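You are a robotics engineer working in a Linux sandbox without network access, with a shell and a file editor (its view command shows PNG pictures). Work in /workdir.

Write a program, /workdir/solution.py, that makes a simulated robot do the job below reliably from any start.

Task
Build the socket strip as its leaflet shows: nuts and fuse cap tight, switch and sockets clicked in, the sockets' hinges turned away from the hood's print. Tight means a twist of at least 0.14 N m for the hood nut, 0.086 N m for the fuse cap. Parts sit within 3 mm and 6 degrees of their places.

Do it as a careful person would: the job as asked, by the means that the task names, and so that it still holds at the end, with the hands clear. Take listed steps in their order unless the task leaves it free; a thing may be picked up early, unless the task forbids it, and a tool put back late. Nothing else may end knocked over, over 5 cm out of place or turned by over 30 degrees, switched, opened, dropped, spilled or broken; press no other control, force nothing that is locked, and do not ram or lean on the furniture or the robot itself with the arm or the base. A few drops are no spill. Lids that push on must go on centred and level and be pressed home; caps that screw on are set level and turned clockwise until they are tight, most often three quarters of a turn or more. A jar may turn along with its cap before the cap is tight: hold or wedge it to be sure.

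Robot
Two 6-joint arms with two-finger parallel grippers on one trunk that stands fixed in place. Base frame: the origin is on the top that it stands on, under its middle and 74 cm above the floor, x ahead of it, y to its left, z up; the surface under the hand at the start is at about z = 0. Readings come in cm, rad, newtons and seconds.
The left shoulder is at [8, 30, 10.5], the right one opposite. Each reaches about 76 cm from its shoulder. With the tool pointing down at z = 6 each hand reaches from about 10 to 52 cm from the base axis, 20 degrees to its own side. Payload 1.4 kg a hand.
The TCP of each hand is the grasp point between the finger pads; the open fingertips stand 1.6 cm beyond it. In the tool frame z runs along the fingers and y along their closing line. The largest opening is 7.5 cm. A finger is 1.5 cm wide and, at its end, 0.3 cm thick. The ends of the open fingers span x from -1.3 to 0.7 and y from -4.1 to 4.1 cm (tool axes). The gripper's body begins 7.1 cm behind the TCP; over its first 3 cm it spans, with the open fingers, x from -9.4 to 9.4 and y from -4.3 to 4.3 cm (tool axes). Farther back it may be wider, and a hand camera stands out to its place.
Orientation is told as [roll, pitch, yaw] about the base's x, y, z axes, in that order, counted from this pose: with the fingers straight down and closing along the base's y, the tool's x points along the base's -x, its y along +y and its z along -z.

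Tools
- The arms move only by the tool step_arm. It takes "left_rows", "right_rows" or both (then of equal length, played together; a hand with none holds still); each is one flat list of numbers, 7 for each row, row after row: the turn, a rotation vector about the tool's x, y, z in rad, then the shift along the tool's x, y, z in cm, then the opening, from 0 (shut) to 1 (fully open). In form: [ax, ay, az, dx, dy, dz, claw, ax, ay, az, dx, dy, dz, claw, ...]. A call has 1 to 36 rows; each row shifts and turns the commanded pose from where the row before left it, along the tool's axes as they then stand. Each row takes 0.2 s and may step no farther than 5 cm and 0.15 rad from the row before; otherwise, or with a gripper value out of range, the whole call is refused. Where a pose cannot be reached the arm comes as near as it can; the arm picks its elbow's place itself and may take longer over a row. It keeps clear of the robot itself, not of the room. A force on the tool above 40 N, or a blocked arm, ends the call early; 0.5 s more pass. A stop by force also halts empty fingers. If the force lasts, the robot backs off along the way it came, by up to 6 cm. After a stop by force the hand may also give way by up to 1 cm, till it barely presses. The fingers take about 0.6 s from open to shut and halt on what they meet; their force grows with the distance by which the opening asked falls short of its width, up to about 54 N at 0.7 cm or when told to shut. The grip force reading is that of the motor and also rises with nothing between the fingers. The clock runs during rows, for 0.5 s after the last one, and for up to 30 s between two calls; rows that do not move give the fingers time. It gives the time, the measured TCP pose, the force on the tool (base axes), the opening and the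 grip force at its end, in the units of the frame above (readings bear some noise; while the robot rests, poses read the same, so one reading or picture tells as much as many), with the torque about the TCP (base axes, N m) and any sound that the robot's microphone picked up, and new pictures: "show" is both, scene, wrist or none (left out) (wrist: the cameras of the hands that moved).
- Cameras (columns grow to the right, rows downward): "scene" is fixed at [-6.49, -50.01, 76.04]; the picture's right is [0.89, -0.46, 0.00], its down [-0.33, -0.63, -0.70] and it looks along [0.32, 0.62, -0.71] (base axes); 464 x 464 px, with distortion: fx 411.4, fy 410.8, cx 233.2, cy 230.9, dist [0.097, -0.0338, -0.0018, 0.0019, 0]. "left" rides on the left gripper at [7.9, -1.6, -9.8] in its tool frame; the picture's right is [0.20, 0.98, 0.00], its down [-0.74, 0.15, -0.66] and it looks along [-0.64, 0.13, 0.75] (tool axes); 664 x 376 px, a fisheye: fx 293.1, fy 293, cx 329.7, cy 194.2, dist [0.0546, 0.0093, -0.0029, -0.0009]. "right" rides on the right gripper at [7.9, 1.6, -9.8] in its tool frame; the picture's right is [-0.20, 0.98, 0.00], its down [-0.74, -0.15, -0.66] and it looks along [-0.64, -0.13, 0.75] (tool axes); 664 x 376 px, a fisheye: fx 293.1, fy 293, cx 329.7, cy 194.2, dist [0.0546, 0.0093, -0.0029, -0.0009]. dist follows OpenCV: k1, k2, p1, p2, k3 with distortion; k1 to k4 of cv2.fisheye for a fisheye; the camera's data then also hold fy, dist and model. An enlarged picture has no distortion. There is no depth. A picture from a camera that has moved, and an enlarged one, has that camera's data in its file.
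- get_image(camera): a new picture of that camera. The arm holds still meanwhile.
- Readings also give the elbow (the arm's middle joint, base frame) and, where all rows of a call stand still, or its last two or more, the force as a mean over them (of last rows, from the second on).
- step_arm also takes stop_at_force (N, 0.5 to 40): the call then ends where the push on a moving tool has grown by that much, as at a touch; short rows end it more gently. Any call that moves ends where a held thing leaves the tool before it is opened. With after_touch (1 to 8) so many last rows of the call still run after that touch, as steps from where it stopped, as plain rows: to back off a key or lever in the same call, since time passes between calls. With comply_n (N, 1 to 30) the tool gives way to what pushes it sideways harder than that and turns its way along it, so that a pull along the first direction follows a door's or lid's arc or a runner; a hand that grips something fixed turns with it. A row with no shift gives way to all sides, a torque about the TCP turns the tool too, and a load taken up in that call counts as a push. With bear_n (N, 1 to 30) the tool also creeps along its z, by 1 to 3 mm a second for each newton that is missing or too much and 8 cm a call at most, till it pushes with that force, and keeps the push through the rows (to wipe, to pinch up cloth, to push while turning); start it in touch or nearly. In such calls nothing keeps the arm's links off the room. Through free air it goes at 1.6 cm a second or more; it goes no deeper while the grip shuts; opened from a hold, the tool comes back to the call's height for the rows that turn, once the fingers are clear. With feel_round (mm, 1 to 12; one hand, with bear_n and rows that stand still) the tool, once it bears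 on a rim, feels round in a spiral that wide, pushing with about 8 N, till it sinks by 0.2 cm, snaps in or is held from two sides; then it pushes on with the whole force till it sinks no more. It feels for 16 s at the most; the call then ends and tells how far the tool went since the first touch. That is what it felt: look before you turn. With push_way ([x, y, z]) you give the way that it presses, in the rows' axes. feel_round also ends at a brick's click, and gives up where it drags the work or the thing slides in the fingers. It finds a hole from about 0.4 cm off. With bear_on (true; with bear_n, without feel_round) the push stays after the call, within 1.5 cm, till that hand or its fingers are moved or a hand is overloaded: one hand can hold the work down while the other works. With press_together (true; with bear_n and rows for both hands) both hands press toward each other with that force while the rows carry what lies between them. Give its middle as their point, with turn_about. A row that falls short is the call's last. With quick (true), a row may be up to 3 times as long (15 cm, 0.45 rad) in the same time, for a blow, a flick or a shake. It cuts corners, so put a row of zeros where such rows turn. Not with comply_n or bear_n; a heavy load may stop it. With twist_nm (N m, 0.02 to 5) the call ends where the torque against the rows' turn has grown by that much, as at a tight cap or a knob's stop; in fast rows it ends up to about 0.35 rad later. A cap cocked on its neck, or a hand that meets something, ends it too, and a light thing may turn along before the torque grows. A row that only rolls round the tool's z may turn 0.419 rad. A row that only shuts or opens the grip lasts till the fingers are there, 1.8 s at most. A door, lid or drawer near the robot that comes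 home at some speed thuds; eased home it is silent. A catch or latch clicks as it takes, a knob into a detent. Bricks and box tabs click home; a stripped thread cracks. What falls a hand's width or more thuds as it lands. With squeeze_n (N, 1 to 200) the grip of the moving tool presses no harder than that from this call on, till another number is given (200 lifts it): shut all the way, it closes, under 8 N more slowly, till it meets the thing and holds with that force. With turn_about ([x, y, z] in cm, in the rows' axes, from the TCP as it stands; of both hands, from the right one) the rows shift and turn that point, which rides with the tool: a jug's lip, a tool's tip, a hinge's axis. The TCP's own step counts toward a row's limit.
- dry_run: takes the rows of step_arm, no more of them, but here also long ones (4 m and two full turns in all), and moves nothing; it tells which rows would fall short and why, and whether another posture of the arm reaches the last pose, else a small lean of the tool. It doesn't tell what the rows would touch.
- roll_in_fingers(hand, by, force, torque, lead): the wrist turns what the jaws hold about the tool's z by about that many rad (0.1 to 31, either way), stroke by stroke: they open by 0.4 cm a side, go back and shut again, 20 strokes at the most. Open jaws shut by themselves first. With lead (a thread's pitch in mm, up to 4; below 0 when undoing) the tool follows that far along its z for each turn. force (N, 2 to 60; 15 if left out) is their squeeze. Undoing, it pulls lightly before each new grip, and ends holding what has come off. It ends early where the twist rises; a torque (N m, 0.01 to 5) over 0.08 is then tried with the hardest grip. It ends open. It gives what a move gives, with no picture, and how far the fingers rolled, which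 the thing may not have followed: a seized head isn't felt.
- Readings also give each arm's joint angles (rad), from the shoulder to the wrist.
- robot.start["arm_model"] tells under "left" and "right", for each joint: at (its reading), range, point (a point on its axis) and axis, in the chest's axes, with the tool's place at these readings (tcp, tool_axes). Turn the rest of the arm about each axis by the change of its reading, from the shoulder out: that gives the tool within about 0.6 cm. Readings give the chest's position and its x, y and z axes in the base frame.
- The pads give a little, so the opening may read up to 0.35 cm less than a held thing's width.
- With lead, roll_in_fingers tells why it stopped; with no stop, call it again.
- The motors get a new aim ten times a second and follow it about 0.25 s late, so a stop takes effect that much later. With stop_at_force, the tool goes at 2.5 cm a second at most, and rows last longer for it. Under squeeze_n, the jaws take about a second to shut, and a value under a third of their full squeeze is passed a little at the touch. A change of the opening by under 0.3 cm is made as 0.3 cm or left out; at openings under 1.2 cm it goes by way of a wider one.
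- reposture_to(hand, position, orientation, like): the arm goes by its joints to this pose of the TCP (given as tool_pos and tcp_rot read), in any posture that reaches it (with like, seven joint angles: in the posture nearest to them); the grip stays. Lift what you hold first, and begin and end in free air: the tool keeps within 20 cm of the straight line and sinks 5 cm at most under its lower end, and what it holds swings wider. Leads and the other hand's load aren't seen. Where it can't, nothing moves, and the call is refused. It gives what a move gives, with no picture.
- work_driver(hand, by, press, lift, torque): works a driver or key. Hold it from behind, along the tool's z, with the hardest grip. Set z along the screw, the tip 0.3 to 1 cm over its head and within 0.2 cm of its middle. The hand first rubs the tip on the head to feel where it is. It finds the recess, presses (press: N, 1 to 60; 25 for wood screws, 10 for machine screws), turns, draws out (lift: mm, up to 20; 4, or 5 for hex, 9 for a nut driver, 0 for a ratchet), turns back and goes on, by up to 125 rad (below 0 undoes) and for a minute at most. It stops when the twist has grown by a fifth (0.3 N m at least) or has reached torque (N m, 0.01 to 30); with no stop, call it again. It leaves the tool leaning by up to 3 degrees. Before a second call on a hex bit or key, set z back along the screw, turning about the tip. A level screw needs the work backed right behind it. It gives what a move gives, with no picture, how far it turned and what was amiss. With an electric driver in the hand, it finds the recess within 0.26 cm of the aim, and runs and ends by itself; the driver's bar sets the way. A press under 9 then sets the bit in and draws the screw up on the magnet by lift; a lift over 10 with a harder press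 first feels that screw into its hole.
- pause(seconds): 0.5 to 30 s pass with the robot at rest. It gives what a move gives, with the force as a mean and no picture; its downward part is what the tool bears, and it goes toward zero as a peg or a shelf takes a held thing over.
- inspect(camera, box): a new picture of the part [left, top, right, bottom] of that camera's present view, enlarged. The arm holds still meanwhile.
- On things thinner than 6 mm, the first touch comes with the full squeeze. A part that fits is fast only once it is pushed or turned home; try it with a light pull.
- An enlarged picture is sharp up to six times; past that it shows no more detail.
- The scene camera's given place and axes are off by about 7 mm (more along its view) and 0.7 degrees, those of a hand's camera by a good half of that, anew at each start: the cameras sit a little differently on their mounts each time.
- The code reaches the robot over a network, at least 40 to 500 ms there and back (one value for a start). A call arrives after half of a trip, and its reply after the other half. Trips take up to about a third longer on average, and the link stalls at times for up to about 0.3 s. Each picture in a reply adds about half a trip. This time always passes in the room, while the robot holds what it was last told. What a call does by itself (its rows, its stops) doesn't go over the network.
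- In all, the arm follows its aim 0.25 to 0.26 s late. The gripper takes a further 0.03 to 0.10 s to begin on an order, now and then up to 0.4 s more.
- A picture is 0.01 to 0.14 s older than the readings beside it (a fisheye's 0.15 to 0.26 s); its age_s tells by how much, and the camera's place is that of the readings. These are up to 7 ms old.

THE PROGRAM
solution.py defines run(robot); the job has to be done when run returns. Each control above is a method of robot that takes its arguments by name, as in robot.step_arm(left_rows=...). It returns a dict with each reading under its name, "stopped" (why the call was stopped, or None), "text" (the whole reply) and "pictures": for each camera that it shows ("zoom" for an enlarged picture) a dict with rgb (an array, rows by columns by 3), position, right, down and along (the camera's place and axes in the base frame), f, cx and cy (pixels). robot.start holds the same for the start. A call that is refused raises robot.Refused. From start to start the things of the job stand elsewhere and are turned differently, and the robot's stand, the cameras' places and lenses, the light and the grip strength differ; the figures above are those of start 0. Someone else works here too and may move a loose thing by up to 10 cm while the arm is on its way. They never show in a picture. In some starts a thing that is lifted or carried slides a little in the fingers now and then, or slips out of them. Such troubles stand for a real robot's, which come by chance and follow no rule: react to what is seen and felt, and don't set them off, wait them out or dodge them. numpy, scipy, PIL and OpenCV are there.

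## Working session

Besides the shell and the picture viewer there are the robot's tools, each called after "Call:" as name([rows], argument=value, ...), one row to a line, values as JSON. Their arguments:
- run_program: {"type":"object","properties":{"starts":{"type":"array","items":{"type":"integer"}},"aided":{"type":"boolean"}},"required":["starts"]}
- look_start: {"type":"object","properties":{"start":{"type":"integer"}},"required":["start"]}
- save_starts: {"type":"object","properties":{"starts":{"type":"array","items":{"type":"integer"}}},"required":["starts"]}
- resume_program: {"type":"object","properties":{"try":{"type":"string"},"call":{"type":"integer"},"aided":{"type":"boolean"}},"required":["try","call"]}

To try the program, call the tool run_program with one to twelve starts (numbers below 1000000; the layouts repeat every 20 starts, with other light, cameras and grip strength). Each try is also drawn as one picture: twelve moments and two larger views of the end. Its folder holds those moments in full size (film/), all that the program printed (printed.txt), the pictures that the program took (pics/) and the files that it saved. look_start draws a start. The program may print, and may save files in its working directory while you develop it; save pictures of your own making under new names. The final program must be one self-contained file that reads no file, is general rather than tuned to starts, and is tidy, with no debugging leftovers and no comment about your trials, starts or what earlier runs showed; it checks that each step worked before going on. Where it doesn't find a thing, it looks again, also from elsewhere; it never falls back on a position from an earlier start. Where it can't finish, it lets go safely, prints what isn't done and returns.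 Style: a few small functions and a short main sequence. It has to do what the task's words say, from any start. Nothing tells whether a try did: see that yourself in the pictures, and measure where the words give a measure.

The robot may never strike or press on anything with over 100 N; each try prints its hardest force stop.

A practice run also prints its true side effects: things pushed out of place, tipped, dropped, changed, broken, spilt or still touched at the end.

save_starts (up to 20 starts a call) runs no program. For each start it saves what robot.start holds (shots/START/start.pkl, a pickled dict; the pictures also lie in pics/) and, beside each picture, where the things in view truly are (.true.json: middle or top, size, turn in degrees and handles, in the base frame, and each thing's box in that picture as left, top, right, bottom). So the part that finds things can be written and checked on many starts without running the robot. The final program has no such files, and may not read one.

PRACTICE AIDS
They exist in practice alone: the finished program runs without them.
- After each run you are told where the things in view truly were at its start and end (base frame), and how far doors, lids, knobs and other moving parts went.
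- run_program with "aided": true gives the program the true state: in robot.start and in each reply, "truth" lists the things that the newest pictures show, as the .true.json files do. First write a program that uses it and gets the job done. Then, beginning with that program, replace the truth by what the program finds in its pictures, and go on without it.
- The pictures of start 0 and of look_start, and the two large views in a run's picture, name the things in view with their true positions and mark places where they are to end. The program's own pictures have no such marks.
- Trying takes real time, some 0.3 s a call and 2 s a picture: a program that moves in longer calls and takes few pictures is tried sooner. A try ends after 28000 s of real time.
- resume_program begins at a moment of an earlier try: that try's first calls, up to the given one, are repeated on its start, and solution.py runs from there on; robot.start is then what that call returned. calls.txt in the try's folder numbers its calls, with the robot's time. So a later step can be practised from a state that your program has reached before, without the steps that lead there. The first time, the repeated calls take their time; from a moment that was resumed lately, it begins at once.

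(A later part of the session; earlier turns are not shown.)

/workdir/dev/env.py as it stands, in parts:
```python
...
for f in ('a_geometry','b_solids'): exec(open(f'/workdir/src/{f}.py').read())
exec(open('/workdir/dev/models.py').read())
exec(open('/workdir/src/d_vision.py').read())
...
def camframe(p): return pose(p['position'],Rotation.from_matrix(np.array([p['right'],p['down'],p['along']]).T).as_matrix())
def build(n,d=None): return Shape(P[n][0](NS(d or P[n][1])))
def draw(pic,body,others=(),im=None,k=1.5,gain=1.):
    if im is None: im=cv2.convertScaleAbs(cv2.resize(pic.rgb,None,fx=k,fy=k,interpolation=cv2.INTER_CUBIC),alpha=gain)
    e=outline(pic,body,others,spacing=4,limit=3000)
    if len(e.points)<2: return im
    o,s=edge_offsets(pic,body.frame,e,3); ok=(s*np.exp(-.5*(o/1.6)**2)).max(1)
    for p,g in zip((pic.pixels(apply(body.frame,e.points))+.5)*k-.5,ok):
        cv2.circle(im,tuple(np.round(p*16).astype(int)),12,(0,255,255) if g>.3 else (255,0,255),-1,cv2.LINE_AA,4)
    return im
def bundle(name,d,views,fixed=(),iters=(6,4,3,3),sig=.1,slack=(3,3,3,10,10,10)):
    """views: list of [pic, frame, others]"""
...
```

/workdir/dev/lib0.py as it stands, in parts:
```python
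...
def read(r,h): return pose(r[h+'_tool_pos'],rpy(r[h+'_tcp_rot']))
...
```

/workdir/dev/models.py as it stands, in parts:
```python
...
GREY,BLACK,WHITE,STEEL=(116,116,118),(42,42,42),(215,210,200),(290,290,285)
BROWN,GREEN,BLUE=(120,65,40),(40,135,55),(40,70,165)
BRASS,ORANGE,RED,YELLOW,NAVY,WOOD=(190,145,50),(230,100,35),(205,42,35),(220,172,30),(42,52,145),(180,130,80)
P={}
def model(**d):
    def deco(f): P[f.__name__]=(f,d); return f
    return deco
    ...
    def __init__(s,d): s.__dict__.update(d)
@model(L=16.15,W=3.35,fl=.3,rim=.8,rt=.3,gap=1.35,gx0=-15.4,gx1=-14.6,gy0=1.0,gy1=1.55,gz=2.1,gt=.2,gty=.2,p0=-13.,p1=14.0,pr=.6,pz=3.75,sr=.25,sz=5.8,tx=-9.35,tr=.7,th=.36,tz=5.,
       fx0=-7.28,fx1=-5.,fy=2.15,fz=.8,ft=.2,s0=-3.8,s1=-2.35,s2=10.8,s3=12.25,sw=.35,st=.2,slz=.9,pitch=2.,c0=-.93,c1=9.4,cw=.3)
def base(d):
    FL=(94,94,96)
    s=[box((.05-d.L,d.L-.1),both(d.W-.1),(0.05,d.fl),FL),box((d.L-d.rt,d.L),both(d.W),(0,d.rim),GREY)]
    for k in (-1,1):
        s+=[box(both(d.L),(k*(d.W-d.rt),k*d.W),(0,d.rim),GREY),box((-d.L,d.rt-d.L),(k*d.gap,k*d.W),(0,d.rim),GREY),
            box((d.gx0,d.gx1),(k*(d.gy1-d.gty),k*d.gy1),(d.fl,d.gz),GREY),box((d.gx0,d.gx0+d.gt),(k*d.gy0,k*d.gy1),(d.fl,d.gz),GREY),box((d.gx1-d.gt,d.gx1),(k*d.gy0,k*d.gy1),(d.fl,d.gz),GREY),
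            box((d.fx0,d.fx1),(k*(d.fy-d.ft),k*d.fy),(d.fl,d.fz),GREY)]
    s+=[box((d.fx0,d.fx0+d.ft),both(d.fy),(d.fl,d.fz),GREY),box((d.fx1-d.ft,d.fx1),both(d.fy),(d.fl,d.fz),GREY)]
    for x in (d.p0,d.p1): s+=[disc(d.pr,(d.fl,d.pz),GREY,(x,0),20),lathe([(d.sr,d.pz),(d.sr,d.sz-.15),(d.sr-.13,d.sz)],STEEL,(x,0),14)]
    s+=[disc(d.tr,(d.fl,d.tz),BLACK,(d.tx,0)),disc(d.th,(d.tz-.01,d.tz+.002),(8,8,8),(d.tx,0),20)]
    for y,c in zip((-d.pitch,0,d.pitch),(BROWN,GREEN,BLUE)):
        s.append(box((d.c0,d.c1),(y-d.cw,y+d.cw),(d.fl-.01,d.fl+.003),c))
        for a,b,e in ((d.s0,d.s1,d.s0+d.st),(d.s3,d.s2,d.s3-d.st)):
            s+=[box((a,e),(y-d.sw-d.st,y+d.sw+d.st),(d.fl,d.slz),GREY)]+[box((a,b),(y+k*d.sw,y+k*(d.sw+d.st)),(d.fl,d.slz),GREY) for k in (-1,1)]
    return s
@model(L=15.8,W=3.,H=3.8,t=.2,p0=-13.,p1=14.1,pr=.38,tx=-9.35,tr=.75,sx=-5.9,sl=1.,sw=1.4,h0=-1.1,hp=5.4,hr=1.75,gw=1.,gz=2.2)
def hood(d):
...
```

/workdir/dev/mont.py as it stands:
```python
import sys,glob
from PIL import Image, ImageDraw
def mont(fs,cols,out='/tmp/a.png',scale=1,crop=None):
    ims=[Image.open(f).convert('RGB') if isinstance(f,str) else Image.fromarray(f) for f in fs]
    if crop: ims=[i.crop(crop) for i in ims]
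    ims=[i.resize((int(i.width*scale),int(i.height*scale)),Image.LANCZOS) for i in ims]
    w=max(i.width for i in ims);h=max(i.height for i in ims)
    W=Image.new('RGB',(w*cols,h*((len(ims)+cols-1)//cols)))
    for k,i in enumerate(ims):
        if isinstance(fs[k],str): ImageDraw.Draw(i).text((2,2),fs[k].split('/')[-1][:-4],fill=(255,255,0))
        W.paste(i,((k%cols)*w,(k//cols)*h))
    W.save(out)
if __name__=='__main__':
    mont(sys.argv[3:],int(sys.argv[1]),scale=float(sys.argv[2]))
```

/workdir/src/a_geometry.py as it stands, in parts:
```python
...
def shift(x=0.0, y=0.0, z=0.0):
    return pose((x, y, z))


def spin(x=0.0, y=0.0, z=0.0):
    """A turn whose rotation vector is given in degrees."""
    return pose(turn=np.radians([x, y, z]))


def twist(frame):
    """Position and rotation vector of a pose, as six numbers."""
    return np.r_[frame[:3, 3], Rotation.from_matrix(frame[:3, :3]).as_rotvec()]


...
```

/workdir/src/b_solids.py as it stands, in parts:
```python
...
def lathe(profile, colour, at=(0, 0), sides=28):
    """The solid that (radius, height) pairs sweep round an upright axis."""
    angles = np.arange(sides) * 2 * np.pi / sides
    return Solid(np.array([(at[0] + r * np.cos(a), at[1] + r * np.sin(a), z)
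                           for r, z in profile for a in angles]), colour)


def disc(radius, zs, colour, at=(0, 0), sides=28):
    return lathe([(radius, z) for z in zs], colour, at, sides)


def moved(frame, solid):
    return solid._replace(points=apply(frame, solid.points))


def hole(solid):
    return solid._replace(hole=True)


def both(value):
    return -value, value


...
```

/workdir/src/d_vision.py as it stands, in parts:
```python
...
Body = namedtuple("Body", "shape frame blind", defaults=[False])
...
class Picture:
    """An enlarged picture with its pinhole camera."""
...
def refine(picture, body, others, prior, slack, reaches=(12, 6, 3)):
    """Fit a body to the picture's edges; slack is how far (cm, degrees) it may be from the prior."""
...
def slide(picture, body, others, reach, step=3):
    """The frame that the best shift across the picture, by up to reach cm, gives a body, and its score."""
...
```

View /tmp/a.png

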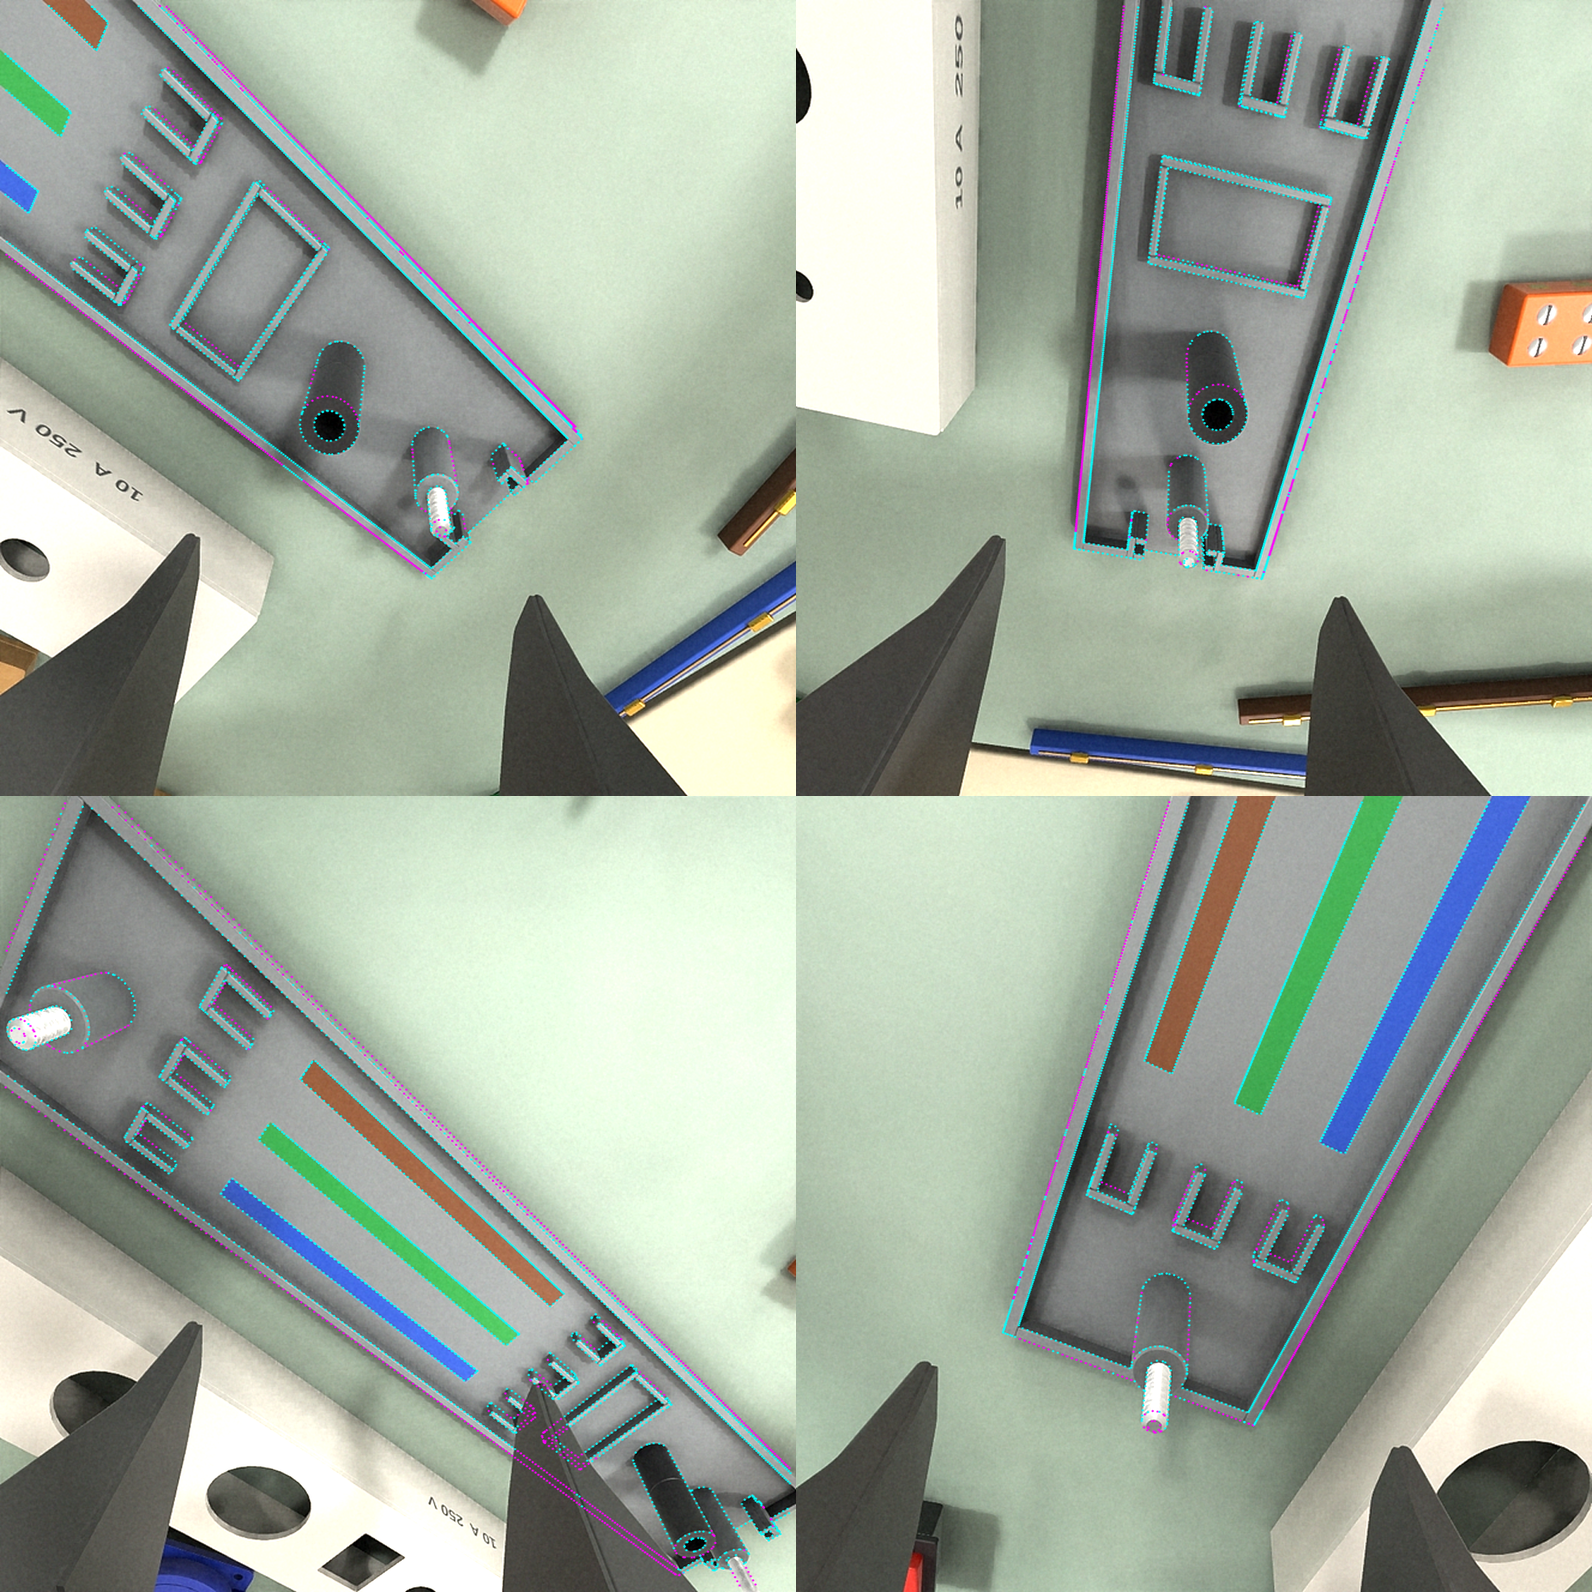

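```bash
cd /workdir; python3 - <<'E'
import re
s=open('dev/models.py').read()
a=s.index("@model(L=16.15"); b=s.index("def base")
s=s[:a]+"""@model(L=16.15,W=3.35,fl=.3,rim=.9,rt=.3,gap=1.4,gx0=-15.38,gx1=-14.62,gy0=1.0,gy1=1.55,gz=2.1,gt=.19,gty=.2,p0=-13.,p1=14.0,pr=.6,pz=3.78,sr=.25,sz=5.8,tx=-9.4,tr=.7,th=.36,tz=5.03,
       fx0=-7.32,fx1=-5.08,fy=2.12,fz=.8,ft=.17,s0=-3.81,s1=-2.4,s2=10.8,s3=12.21,sw=.35,st=.17,slz=.88,pitch=2.,c0=-1.,c1=9.4,cw=.3)
"""+s[b:]
s=s.replace("p0=-13.,p1=14.1,pr=.38,tx=-9.35,tr=.75,sx=-5.9,sl=1.,sw=1.4,h0=-1.1,hp=5.4,hr=1.75","p0=-13.,p1=14.0,pr=.35,tx=-9.4,tr=.78,sx=-6.2,sl=1.,sw=1.4,h0=-1.2,hp=5.4,hr=1.75")
s+='''
@model(L=7.8,W=.3,H=1.2,cl=.4,cw=.2,ch=1.4,cp=5.4,rl=7.4,rw=.06,rh=1.3)
def bar(d):
    return [box(both(d.L),both(d.W),(0,d.H),BROWN),box(both(d.rl),both(d.rw),(d.H,d.rh),BRASS)]+[box((x-d.cl,x+d.cl),both(d.cw),(d.H,d.ch),BRASS) for x in (-d.cp,0,d.cp)]
@model(L=.9,W=1.9,H=1.4,sx=.4,sy=1.2,sr=.25,sz=1.48)
def block(d):
    return [box(both(d.L),both(d.W),(0,d.H),ORANGE)]+[lathe([(d.sr,d.H),(d.sr*.7,d.sz)],(205,205,205),(x,y),12) for x in both(d.sx) for y in (-d.sy,0,d.sy)]
@model(t=.12,W=1.3,H=2.4,cz=1.2,nr=.85,h0=.8,h1=1.55,hr=1.385,dr=1.12,d1=2.1,dr1=.98,d2=2.68,dr2=.55)
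def gland(d):
    F=shift(z=d.cz)@spin(y=-90)
    return [box(both(d.t),both(d.W),(0,d.H),BLACK),moved(F,disc(d.nr,(d.t,d.h0),BLACK)),moved(F@spin(z=30),disc(d.hr,(d.h0,d.h1),BLACK,sides=6)),moved(F,lathe([(d.dr,d.h1),(d.dr1,d.d1),(d.dr2,d.d2)],BLACK))]
@model(r=1.07,z0=.1,z1=1.1,rt=1.,H=1.2,h=.28)
def nut(d):
    return [lathe([(d.rt,0),(d.r,d.z0),(d.r,d.z1),(d.rt,d.H)],BLACK),disc(d.h,(d.H-.01,d.H+.002),(10,10,10),sides=16)]
@model(r=.97,z0=.1,z1=1.5,rt=.9,H=1.6)
def cap(d):
    return [lathe([(d.rt,0),(d.r,d.z0),(d.r,d.z1),(d.rt,d.H)],YELLOW)]
@model(r=.3,z=2.55,H=3.2,g=.29)
def fuse(d):
    return [disc(d.g,(.65,d.z),(235,222,205),sides=16),disc(d.r,(d.z,d.H),(190,186,180),sides=16),disc(d.r,(0,.65),(190,186,180),sides=16)]
@model(W=1.8,H=1.6,r=.3,z=2.95,top=3.6)
def stand(d):
    return [box(both(d.W),both(d.W),(0,d.H),WOOD),disc(d.r,(d.H,d.z),(235,222,205),sides=16),disc(d.r,(d.z,d.top),(190,186,180),sides=16)]
@model(bx=.95,by=1.35,bz=1.8,fx=1.25,fy=1.65,fz=2.0,rx=.85,ry=1.2,z0=2.42,z1=2.38,z2=2.7)
def switch(d):
    half=lambda y,z: Solid(np.array([(x,yy,zz) for x in both(d.rx) for yy,zz in ((0,d.fz),(y,d.fz),(0,d.z1),(y,z))]),RED)
    return [box(both(d.bx),both(d.by),(0,d.bz),BLACK),box(both(d.fx),both(d.fy),(d.bz,d.fz),BLACK),half(-d.ry,d.z0),half(d.ry,d.z2)]
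@model(W=2.5,cr=.5,f0=2.2,f1=2.5,br=1.7,b0=1.0,lr=2.1,l1=3.35,lr2=1.9,l2=3.6,hx=.75,hy0=2.0,hy1=2.65,hz0=3.1,hz1=3.65,ex0=.85,ex1=1.1,ey0=2.,ey1=2.7,ez=3.65,tx=.8,ty=2.52,tz0=3.05,tz1=3.3,ox=1.95,orr=.2)
def socket(d):
    c=d.W-d.cr; A=np.radians([0,30,60,90])
    pts=[(sx*(c+d.cr*np.cos(a)),sy*(c+d.cr*np.sin(a)),z) for sx in (-1,1) for sy in (-1,1) for a in A for z in (d.f0,d.f1)]
    s=[Solid(np.array(pts),NAVY),disc(d.br,(d.b0,d.f0),BLACK),lathe([(d.lr,d.f1),(d.lr,d.l1),(d.lr2,d.l2)],NAVY,sides=36),
       box(both(d.hx),(d.hy0,d.hy1),(d.hz0,d.hz1),NAVY),box(both(d.tx),(-d.ty,-1.9),(d.tz0,d.tz1),NAVY)]
    s+=[box((k*d.ex0,k*d.ex1),(d.ey0,d.ey1),(d.f1,d.ez),NAVY) for k in (-1,1)]
    s+=[hole(disc(d.orr,(d.f0,d.f1),NAVY,(x,y),10)) for x in both(d.ox) for y in both(d.ox)]
    return s
'''
open('dev/models.py','w').write(s)
E
cat > /tmp/t2.py <<'E'
exec(open('/workdir/dev/env.py').read())
D=pickle.load(open('/workdir/runs/007_start1/log.pkl','rb'))['log']; E=pickle.load(open('/workdir/runs/008_start1/log.pkl','rb'))['log']
def at(x,y,a): return shift(x,y,0)@spin(z=a)
sets=dict(hood=([(l,at(43.3,11.5,-90)) for l in D[13:20]],('p0','p1','H')),
 block=([(l,at(24,21.5,105)) for l in D[20:23]],('W',)),
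 gland=([(l,at(21.6,5.7,4)@shift(1.28)) for l in D[23:26]],('H',)),
 nut=([(l,at(15.5,17.1,0)) for l in D[26:27]],('r',)),
 socket=([(l,at(27.1,-16.4,-16)) for l in D[32:37]]+[(l,at(41.2,-11.9,130)) for l in E if l['name']=='socket'],('W','f0')),
 bar=([(l,at(21.5,36,18)) for l in E if l['name']=='bar'],('L',)),
 stand=([(l,at(52.4,21.5,-77)) for l in E if l['name']=='fuse'],('r',)),
 switch=([(l,at(30.5,-9,12)) for l in [D[37]]+[l for l in E if l['name']=='switch']],('fy',)),
 cap=([(l,at(51.7,-5.8,0)) for l in E if l['name']=='cap'],('H',)))
ims=[]
for n in sys.argv[1:]:
    S,fixed=sets[n]; sh=build(n); V=[]; print('==',n)
    for l,T0 in S:
        pic=Picture(l['p'],camframe(l['p']))
        cand=[slide(pic,Body(sh,T0@spin(z=a)@shift(z=dz)),[],2.5,4) for a in (-4,0,4) for dz in (-1.2,-.6,0,.6)]
        cand.sort(key=lambda c:-c[0])
        f=max((refine(pic,Body(sh,F),[],F,np.array([2,2,2,3,3,5.]),(20,12,6,3)) for s,F in cand[:3]),key=lambda f:f.quality)
        print(round(cand[0][0],2),round(f.quality,2),f.count,twist(inv(T0)@f.frame))
        V.append([pic,f.frame,[]])
    d=bundle(n,P[n][1],V,fixed=fixed,iters=(14,14,10,10,8,6,4,3,3),slack=(3,3,3,2,2,10),sig=.05)
    sh=build(n,d); pickle.dump((d,[v[1] for v in V]),open(f'/tmp/{n}.pkl','wb'))
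    for v in V[::max(1,len(V)//3)][:3]: ims.append(draw(v[0],Body(sh,v[1]),k=1,gain=1.3 if n!='hood' else 1))
mont(ims,3,scale=.9)
E
python3 /tmp/t2.py hood gland socket
```

```text
== hood
0.73 0.7 517 [ 0.526 -0.625 -0.956  0.01   0.014 -0.039]
0.83 0.73 407 [ 0.501  0.474 -1.481  0.017  0.058 -0.017]
0.93 0.79 829 [-0.28   0.152 -1.049  0.011  0.019 -0.039]
0.8 0.76 891 [ 0.143  0.656 -0.863  0.017  0.01  -0.042]
0.77 0.75 746 [ 0.835 -0.086 -0.808  0.024  0.012 -0.036]
0.84 0.91 808 [ 1.037 -0.03  -0.675  0.023  0.002 -0.041]
0.76 0.7 786 [ 1.064  0.705 -0.615  0.024  0.003 -0.041]
reach 14 Q 0.784
reach 14 Q 0.835
reach 10 Q 0.852
reach 10 Q 0.868
reach 8 Q 0.87
reach 6 Q 0.878
reach 4 Q 0.896
reach 3 Q 0.909
reach 3 Q 0.911
[0.96 0.88 0.89 0.88 0.92 0.98 0.87]
L=15.811,W=3.005,H=3.800,t=0.200,p0=-13.000,p1=14.000,pr=0.316,tx=-9.398,tr=0.751,sx=-6.196,sl=1.036,sw=1.431,h0=-1.395,hp=5.604,hr=1.840,gw=0.986,gz=2.207
weak: ['t', 'gz']
== gland
0.32 0.21 267 [-0.556 -0.255 -1.234  0.024 -0.023  0.018]
0.32 0.18 305 [-0.903 -0.457 -0.49   0.019  0.039 -0.007]
0.34 0.19 295 [ 0.671  0.495 -1.915  0.122 -0.015  0.026]
reach 14 Q 0.198
reach 14 Q 0.22
reach 10 Q 0.226
reach 10 Q 0.236
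reach 8 Q 0.24
reach 6 Q 0.241
reach 4 Q 0.245
reach 3 Q 0.258
reach 3 Q 0.258
[0.31 0.2  0.27]
t=0.119,W=1.230,H=2.400,cz=1.353,nr=0.952,h0=0.722,h1=1.708,hr=1.345,dr=1.133,d1=2.077,dr1=1.040,d2=2.619,dr2=0.665
weak: ['W', 'cz', 'nr', 'h0', 'h1', 'hr', 'dr', 'd1', 'dr1', 'd2', 'dr2']
== socket
0.66 0.37 787 [ 0.317  0.173 -0.235 -0.012 -0.028  0.038]
0.58 0.35 805 [ 0.089  0.049  0.007 -0.026 -0.018  0.032]
0.55 0.42 830 [ 0.138 -0.163  0.053 -0.021 -0.026  0.034]
0.51 0.31 818 [ 0.334 -0.246  0.12  -0.015 -0.023  0.033]
0.51 0.35 650 [ 0.266 -0.01  -0.071 -0.024 -0.027  0.008]
0.57 0.36 656 [ 0.149 -0.427  0.387  0.006  0.018  0.021]
0.62 0.43 572 [-0.186 -0.115 -0.272  0.021  0.034  0.001]
0.63 0.35 635 [ 0.065 -0.041 -0.74   0.008  0.039  0.017]
reach 14 Q 0.357
reach 14 Q 0.468
reach 10 Q 0.532
reach 10 Q 0.565
reach 8 Q 0.585
reach 6 Q 0.605
reach 4 Q 0.612
reach 3 Q 0.617
reach 3 Q 0.62
[0.64 0.66 0.65 0.56 0.59 0.62 0.6  0.64]
W=2.500,cr=0.488,f0=2.200,f1=2.525,br=1.794,b0=0.884,lr=2.174,l1=3.490,lr2=1.825,l2=3.589,hx=0.788,hy0=2.032,hy1=2.629,hz0=3.139,hz1=3.500,ex0=0.894,ex1=1.107,ey0=2.007,ey1=2.622,ez=3.436,tx=0.808,ty=2.688,tz0=3.276,tz1=3.284,ox=1.903,orr=0.199
weak: ['lr2', 'hy0', 'hz0']
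```

View /tmp/a.png

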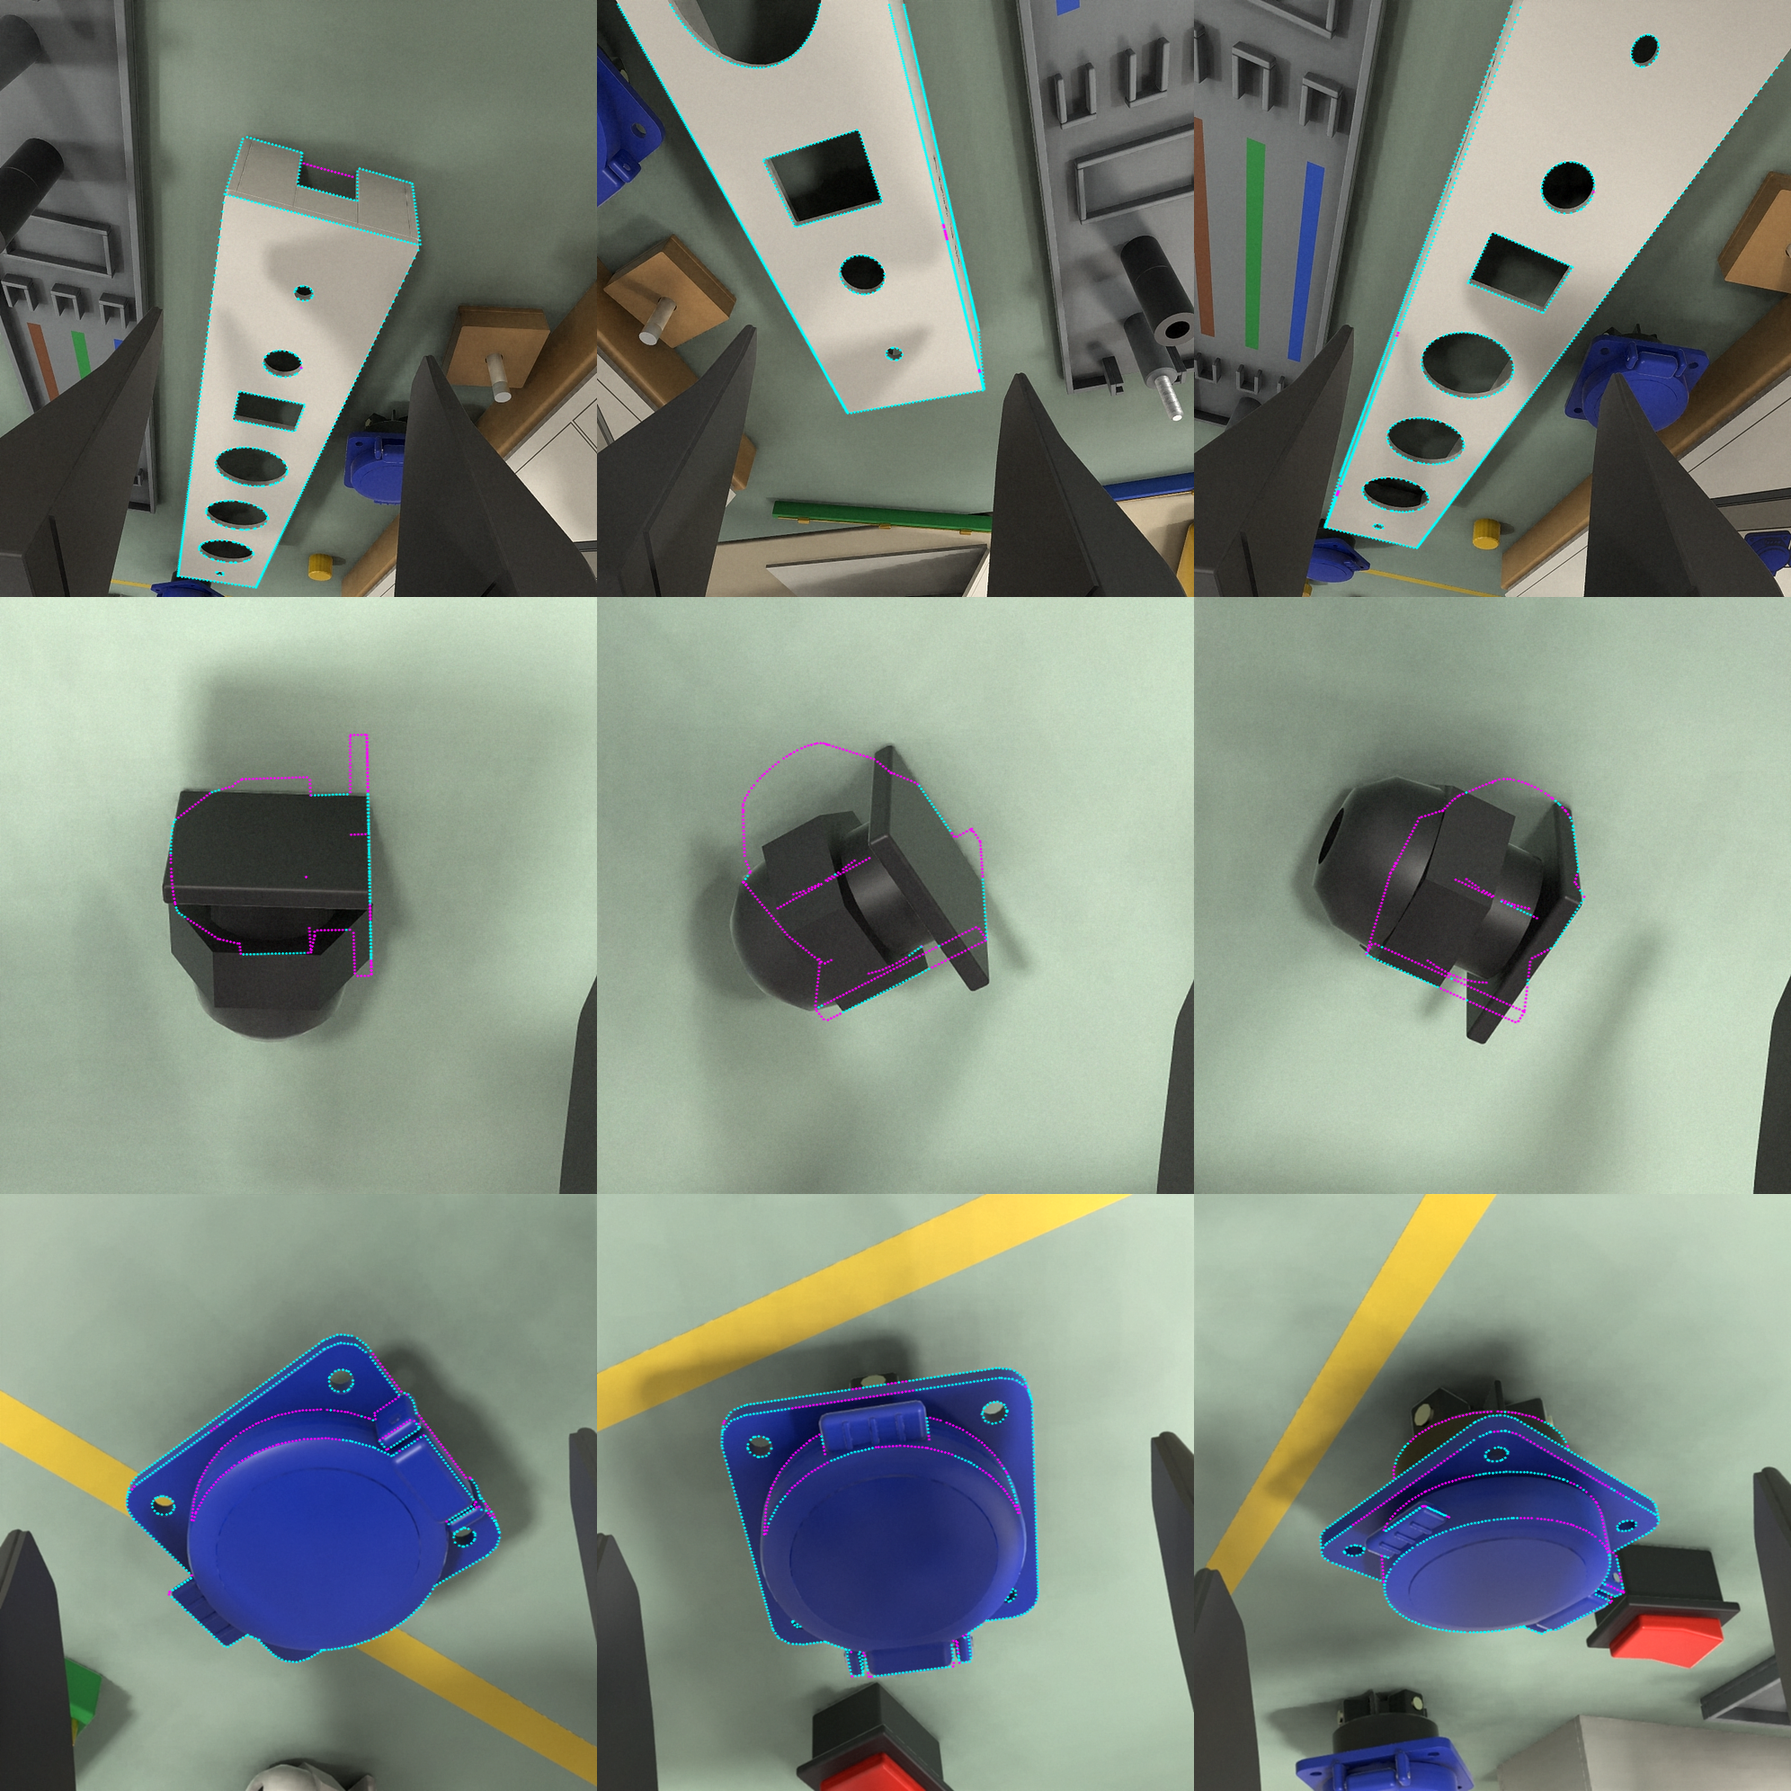

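```bash
cd /workdir; sed -i 's/at(21.6,5.7,4)@shift(1.28)/at(21.6,5.7,94)@shift(1.28)/; s/mont(ims,3,scale=.9)/mont(ims,5,scale=.58)/' /tmp/t2.py; python3 /tmp/t2.py gland block bar stand switch cap nut | grep -v ^reach
```

```text
== gland
0.78 0.52 279 [-0.803  0.401 -0.257 -0.01   0.033 -0.056]
0.59 0.42 290 [-0.977 -0.158 -0.802 -0.005 -0.012 -0.046]
0.72 0.49 309 [-0.702 -0.361 -0.568  0.029  0.038 -0.026]
[0.8  0.65 0.72]
t=0.134,W=1.283,H=2.400,cz=1.213,nr=0.884,h0=0.849,h1=1.749,hr=1.387,dr=1.134,d1=2.376,dr1=1.019,d2=2.751,dr2=0.633
weak: []
== block
0.87 0.58 536 [-0.707  0.417 -0.964  0.001  0.005 -0.044]
0.89 0.61 515 [-0.778 -0.208 -1.039 -0.017 -0.008 -0.029]
0.86 0.52 464 [-0.243 -0.639 -1.093 -0.017 -0.    -0.033]
[0.6  0.67 0.61]
L=0.893,W=1.900,H=1.472,sx=0.403,sy=1.214,sr=0.257,sz=1.480
weak: ['sz']
== bar
0.71 0.78 618 [-0.487 -0.254 -1.063 -0.05  -0.01  -0.042]
0.52 0.77 598 [ 0.453 -0.179 -1.452 -0.028 -0.028 -0.042]
0.67 0.69 600 [ 0.237  0.898 -1.396  0.067  0.029 -0.029]
[0.88 0.78 0.74]
L=7.800,W=0.286,H=1.062,cl=0.367,cw=0.175,ch=1.364,cp=5.619,rl=7.417,rw=0.001,rh=1.308
weak: ['H', 'ch', 'rl', 'rh']
== stand
0.61 0.46 398 [ 1.447  0.242 -1.467  0.064 -0.025 -0.052]
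0.66 0.47 420 [ 0.822  0.74  -1.071  0.027  0.003 -0.043]
0.66 0.44 419 [ 0.021  0.945 -1.106  0.032  0.029 -0.037]
[0.71 0.6  0.61]
W=1.717,H=1.325,r=0.300,z=2.863,top=3.467
weak: ['top']
== switch
0.87 0.67 433 [ 0.331  0.191 -0.454 -0.014 -0.005  0.016]
0.83 0.57 485 [ 0.242  0.185 -0.332 -0.016  0.001  0.023]
0.8 0.63 471 [ 0.147  0.113 -0.38  -0.031 -0.003  0.022]
0.83 0.49 463 [ 0.119 -0.022 -0.347 -0.061 -0.038  0.02 ]
0.86 0.57 407 [ 0.672  0.144 -0.081 -0.04  -0.06  -0.003]
[0.71 0.69 0.72 0.7  0.66]
bx=0.966,by=1.398,bz=1.750,fx=1.251,fy=1.650,fz=1.989,rx=0.892,ry=1.204,z0=2.415,z1=2.411,z2=2.646
weak: []
== cap
0.95 0.81 172 [-0.016  0.193  0.276 -0.032 -0.091 -0.02 ]
0.96 0.78 175 [-0.108 -0.215  0.126  0.022 -0.076  0.069]
[0.82 0.78]
r=0.970,z0=0.100,z1=1.500,rt=1.050,H=1.600
weak: ['r', 'z0', 'z1']
== nut
0.76 0.52 174 [-0.385 -1.561 -1.402 -0.072  0.032 -0.073]
[0.67]
r=1.070,z0=0.172,z1=0.844,rt=0.988,H=0.975,h=0.282
weak: ['z0', 'z1', 'H']
```

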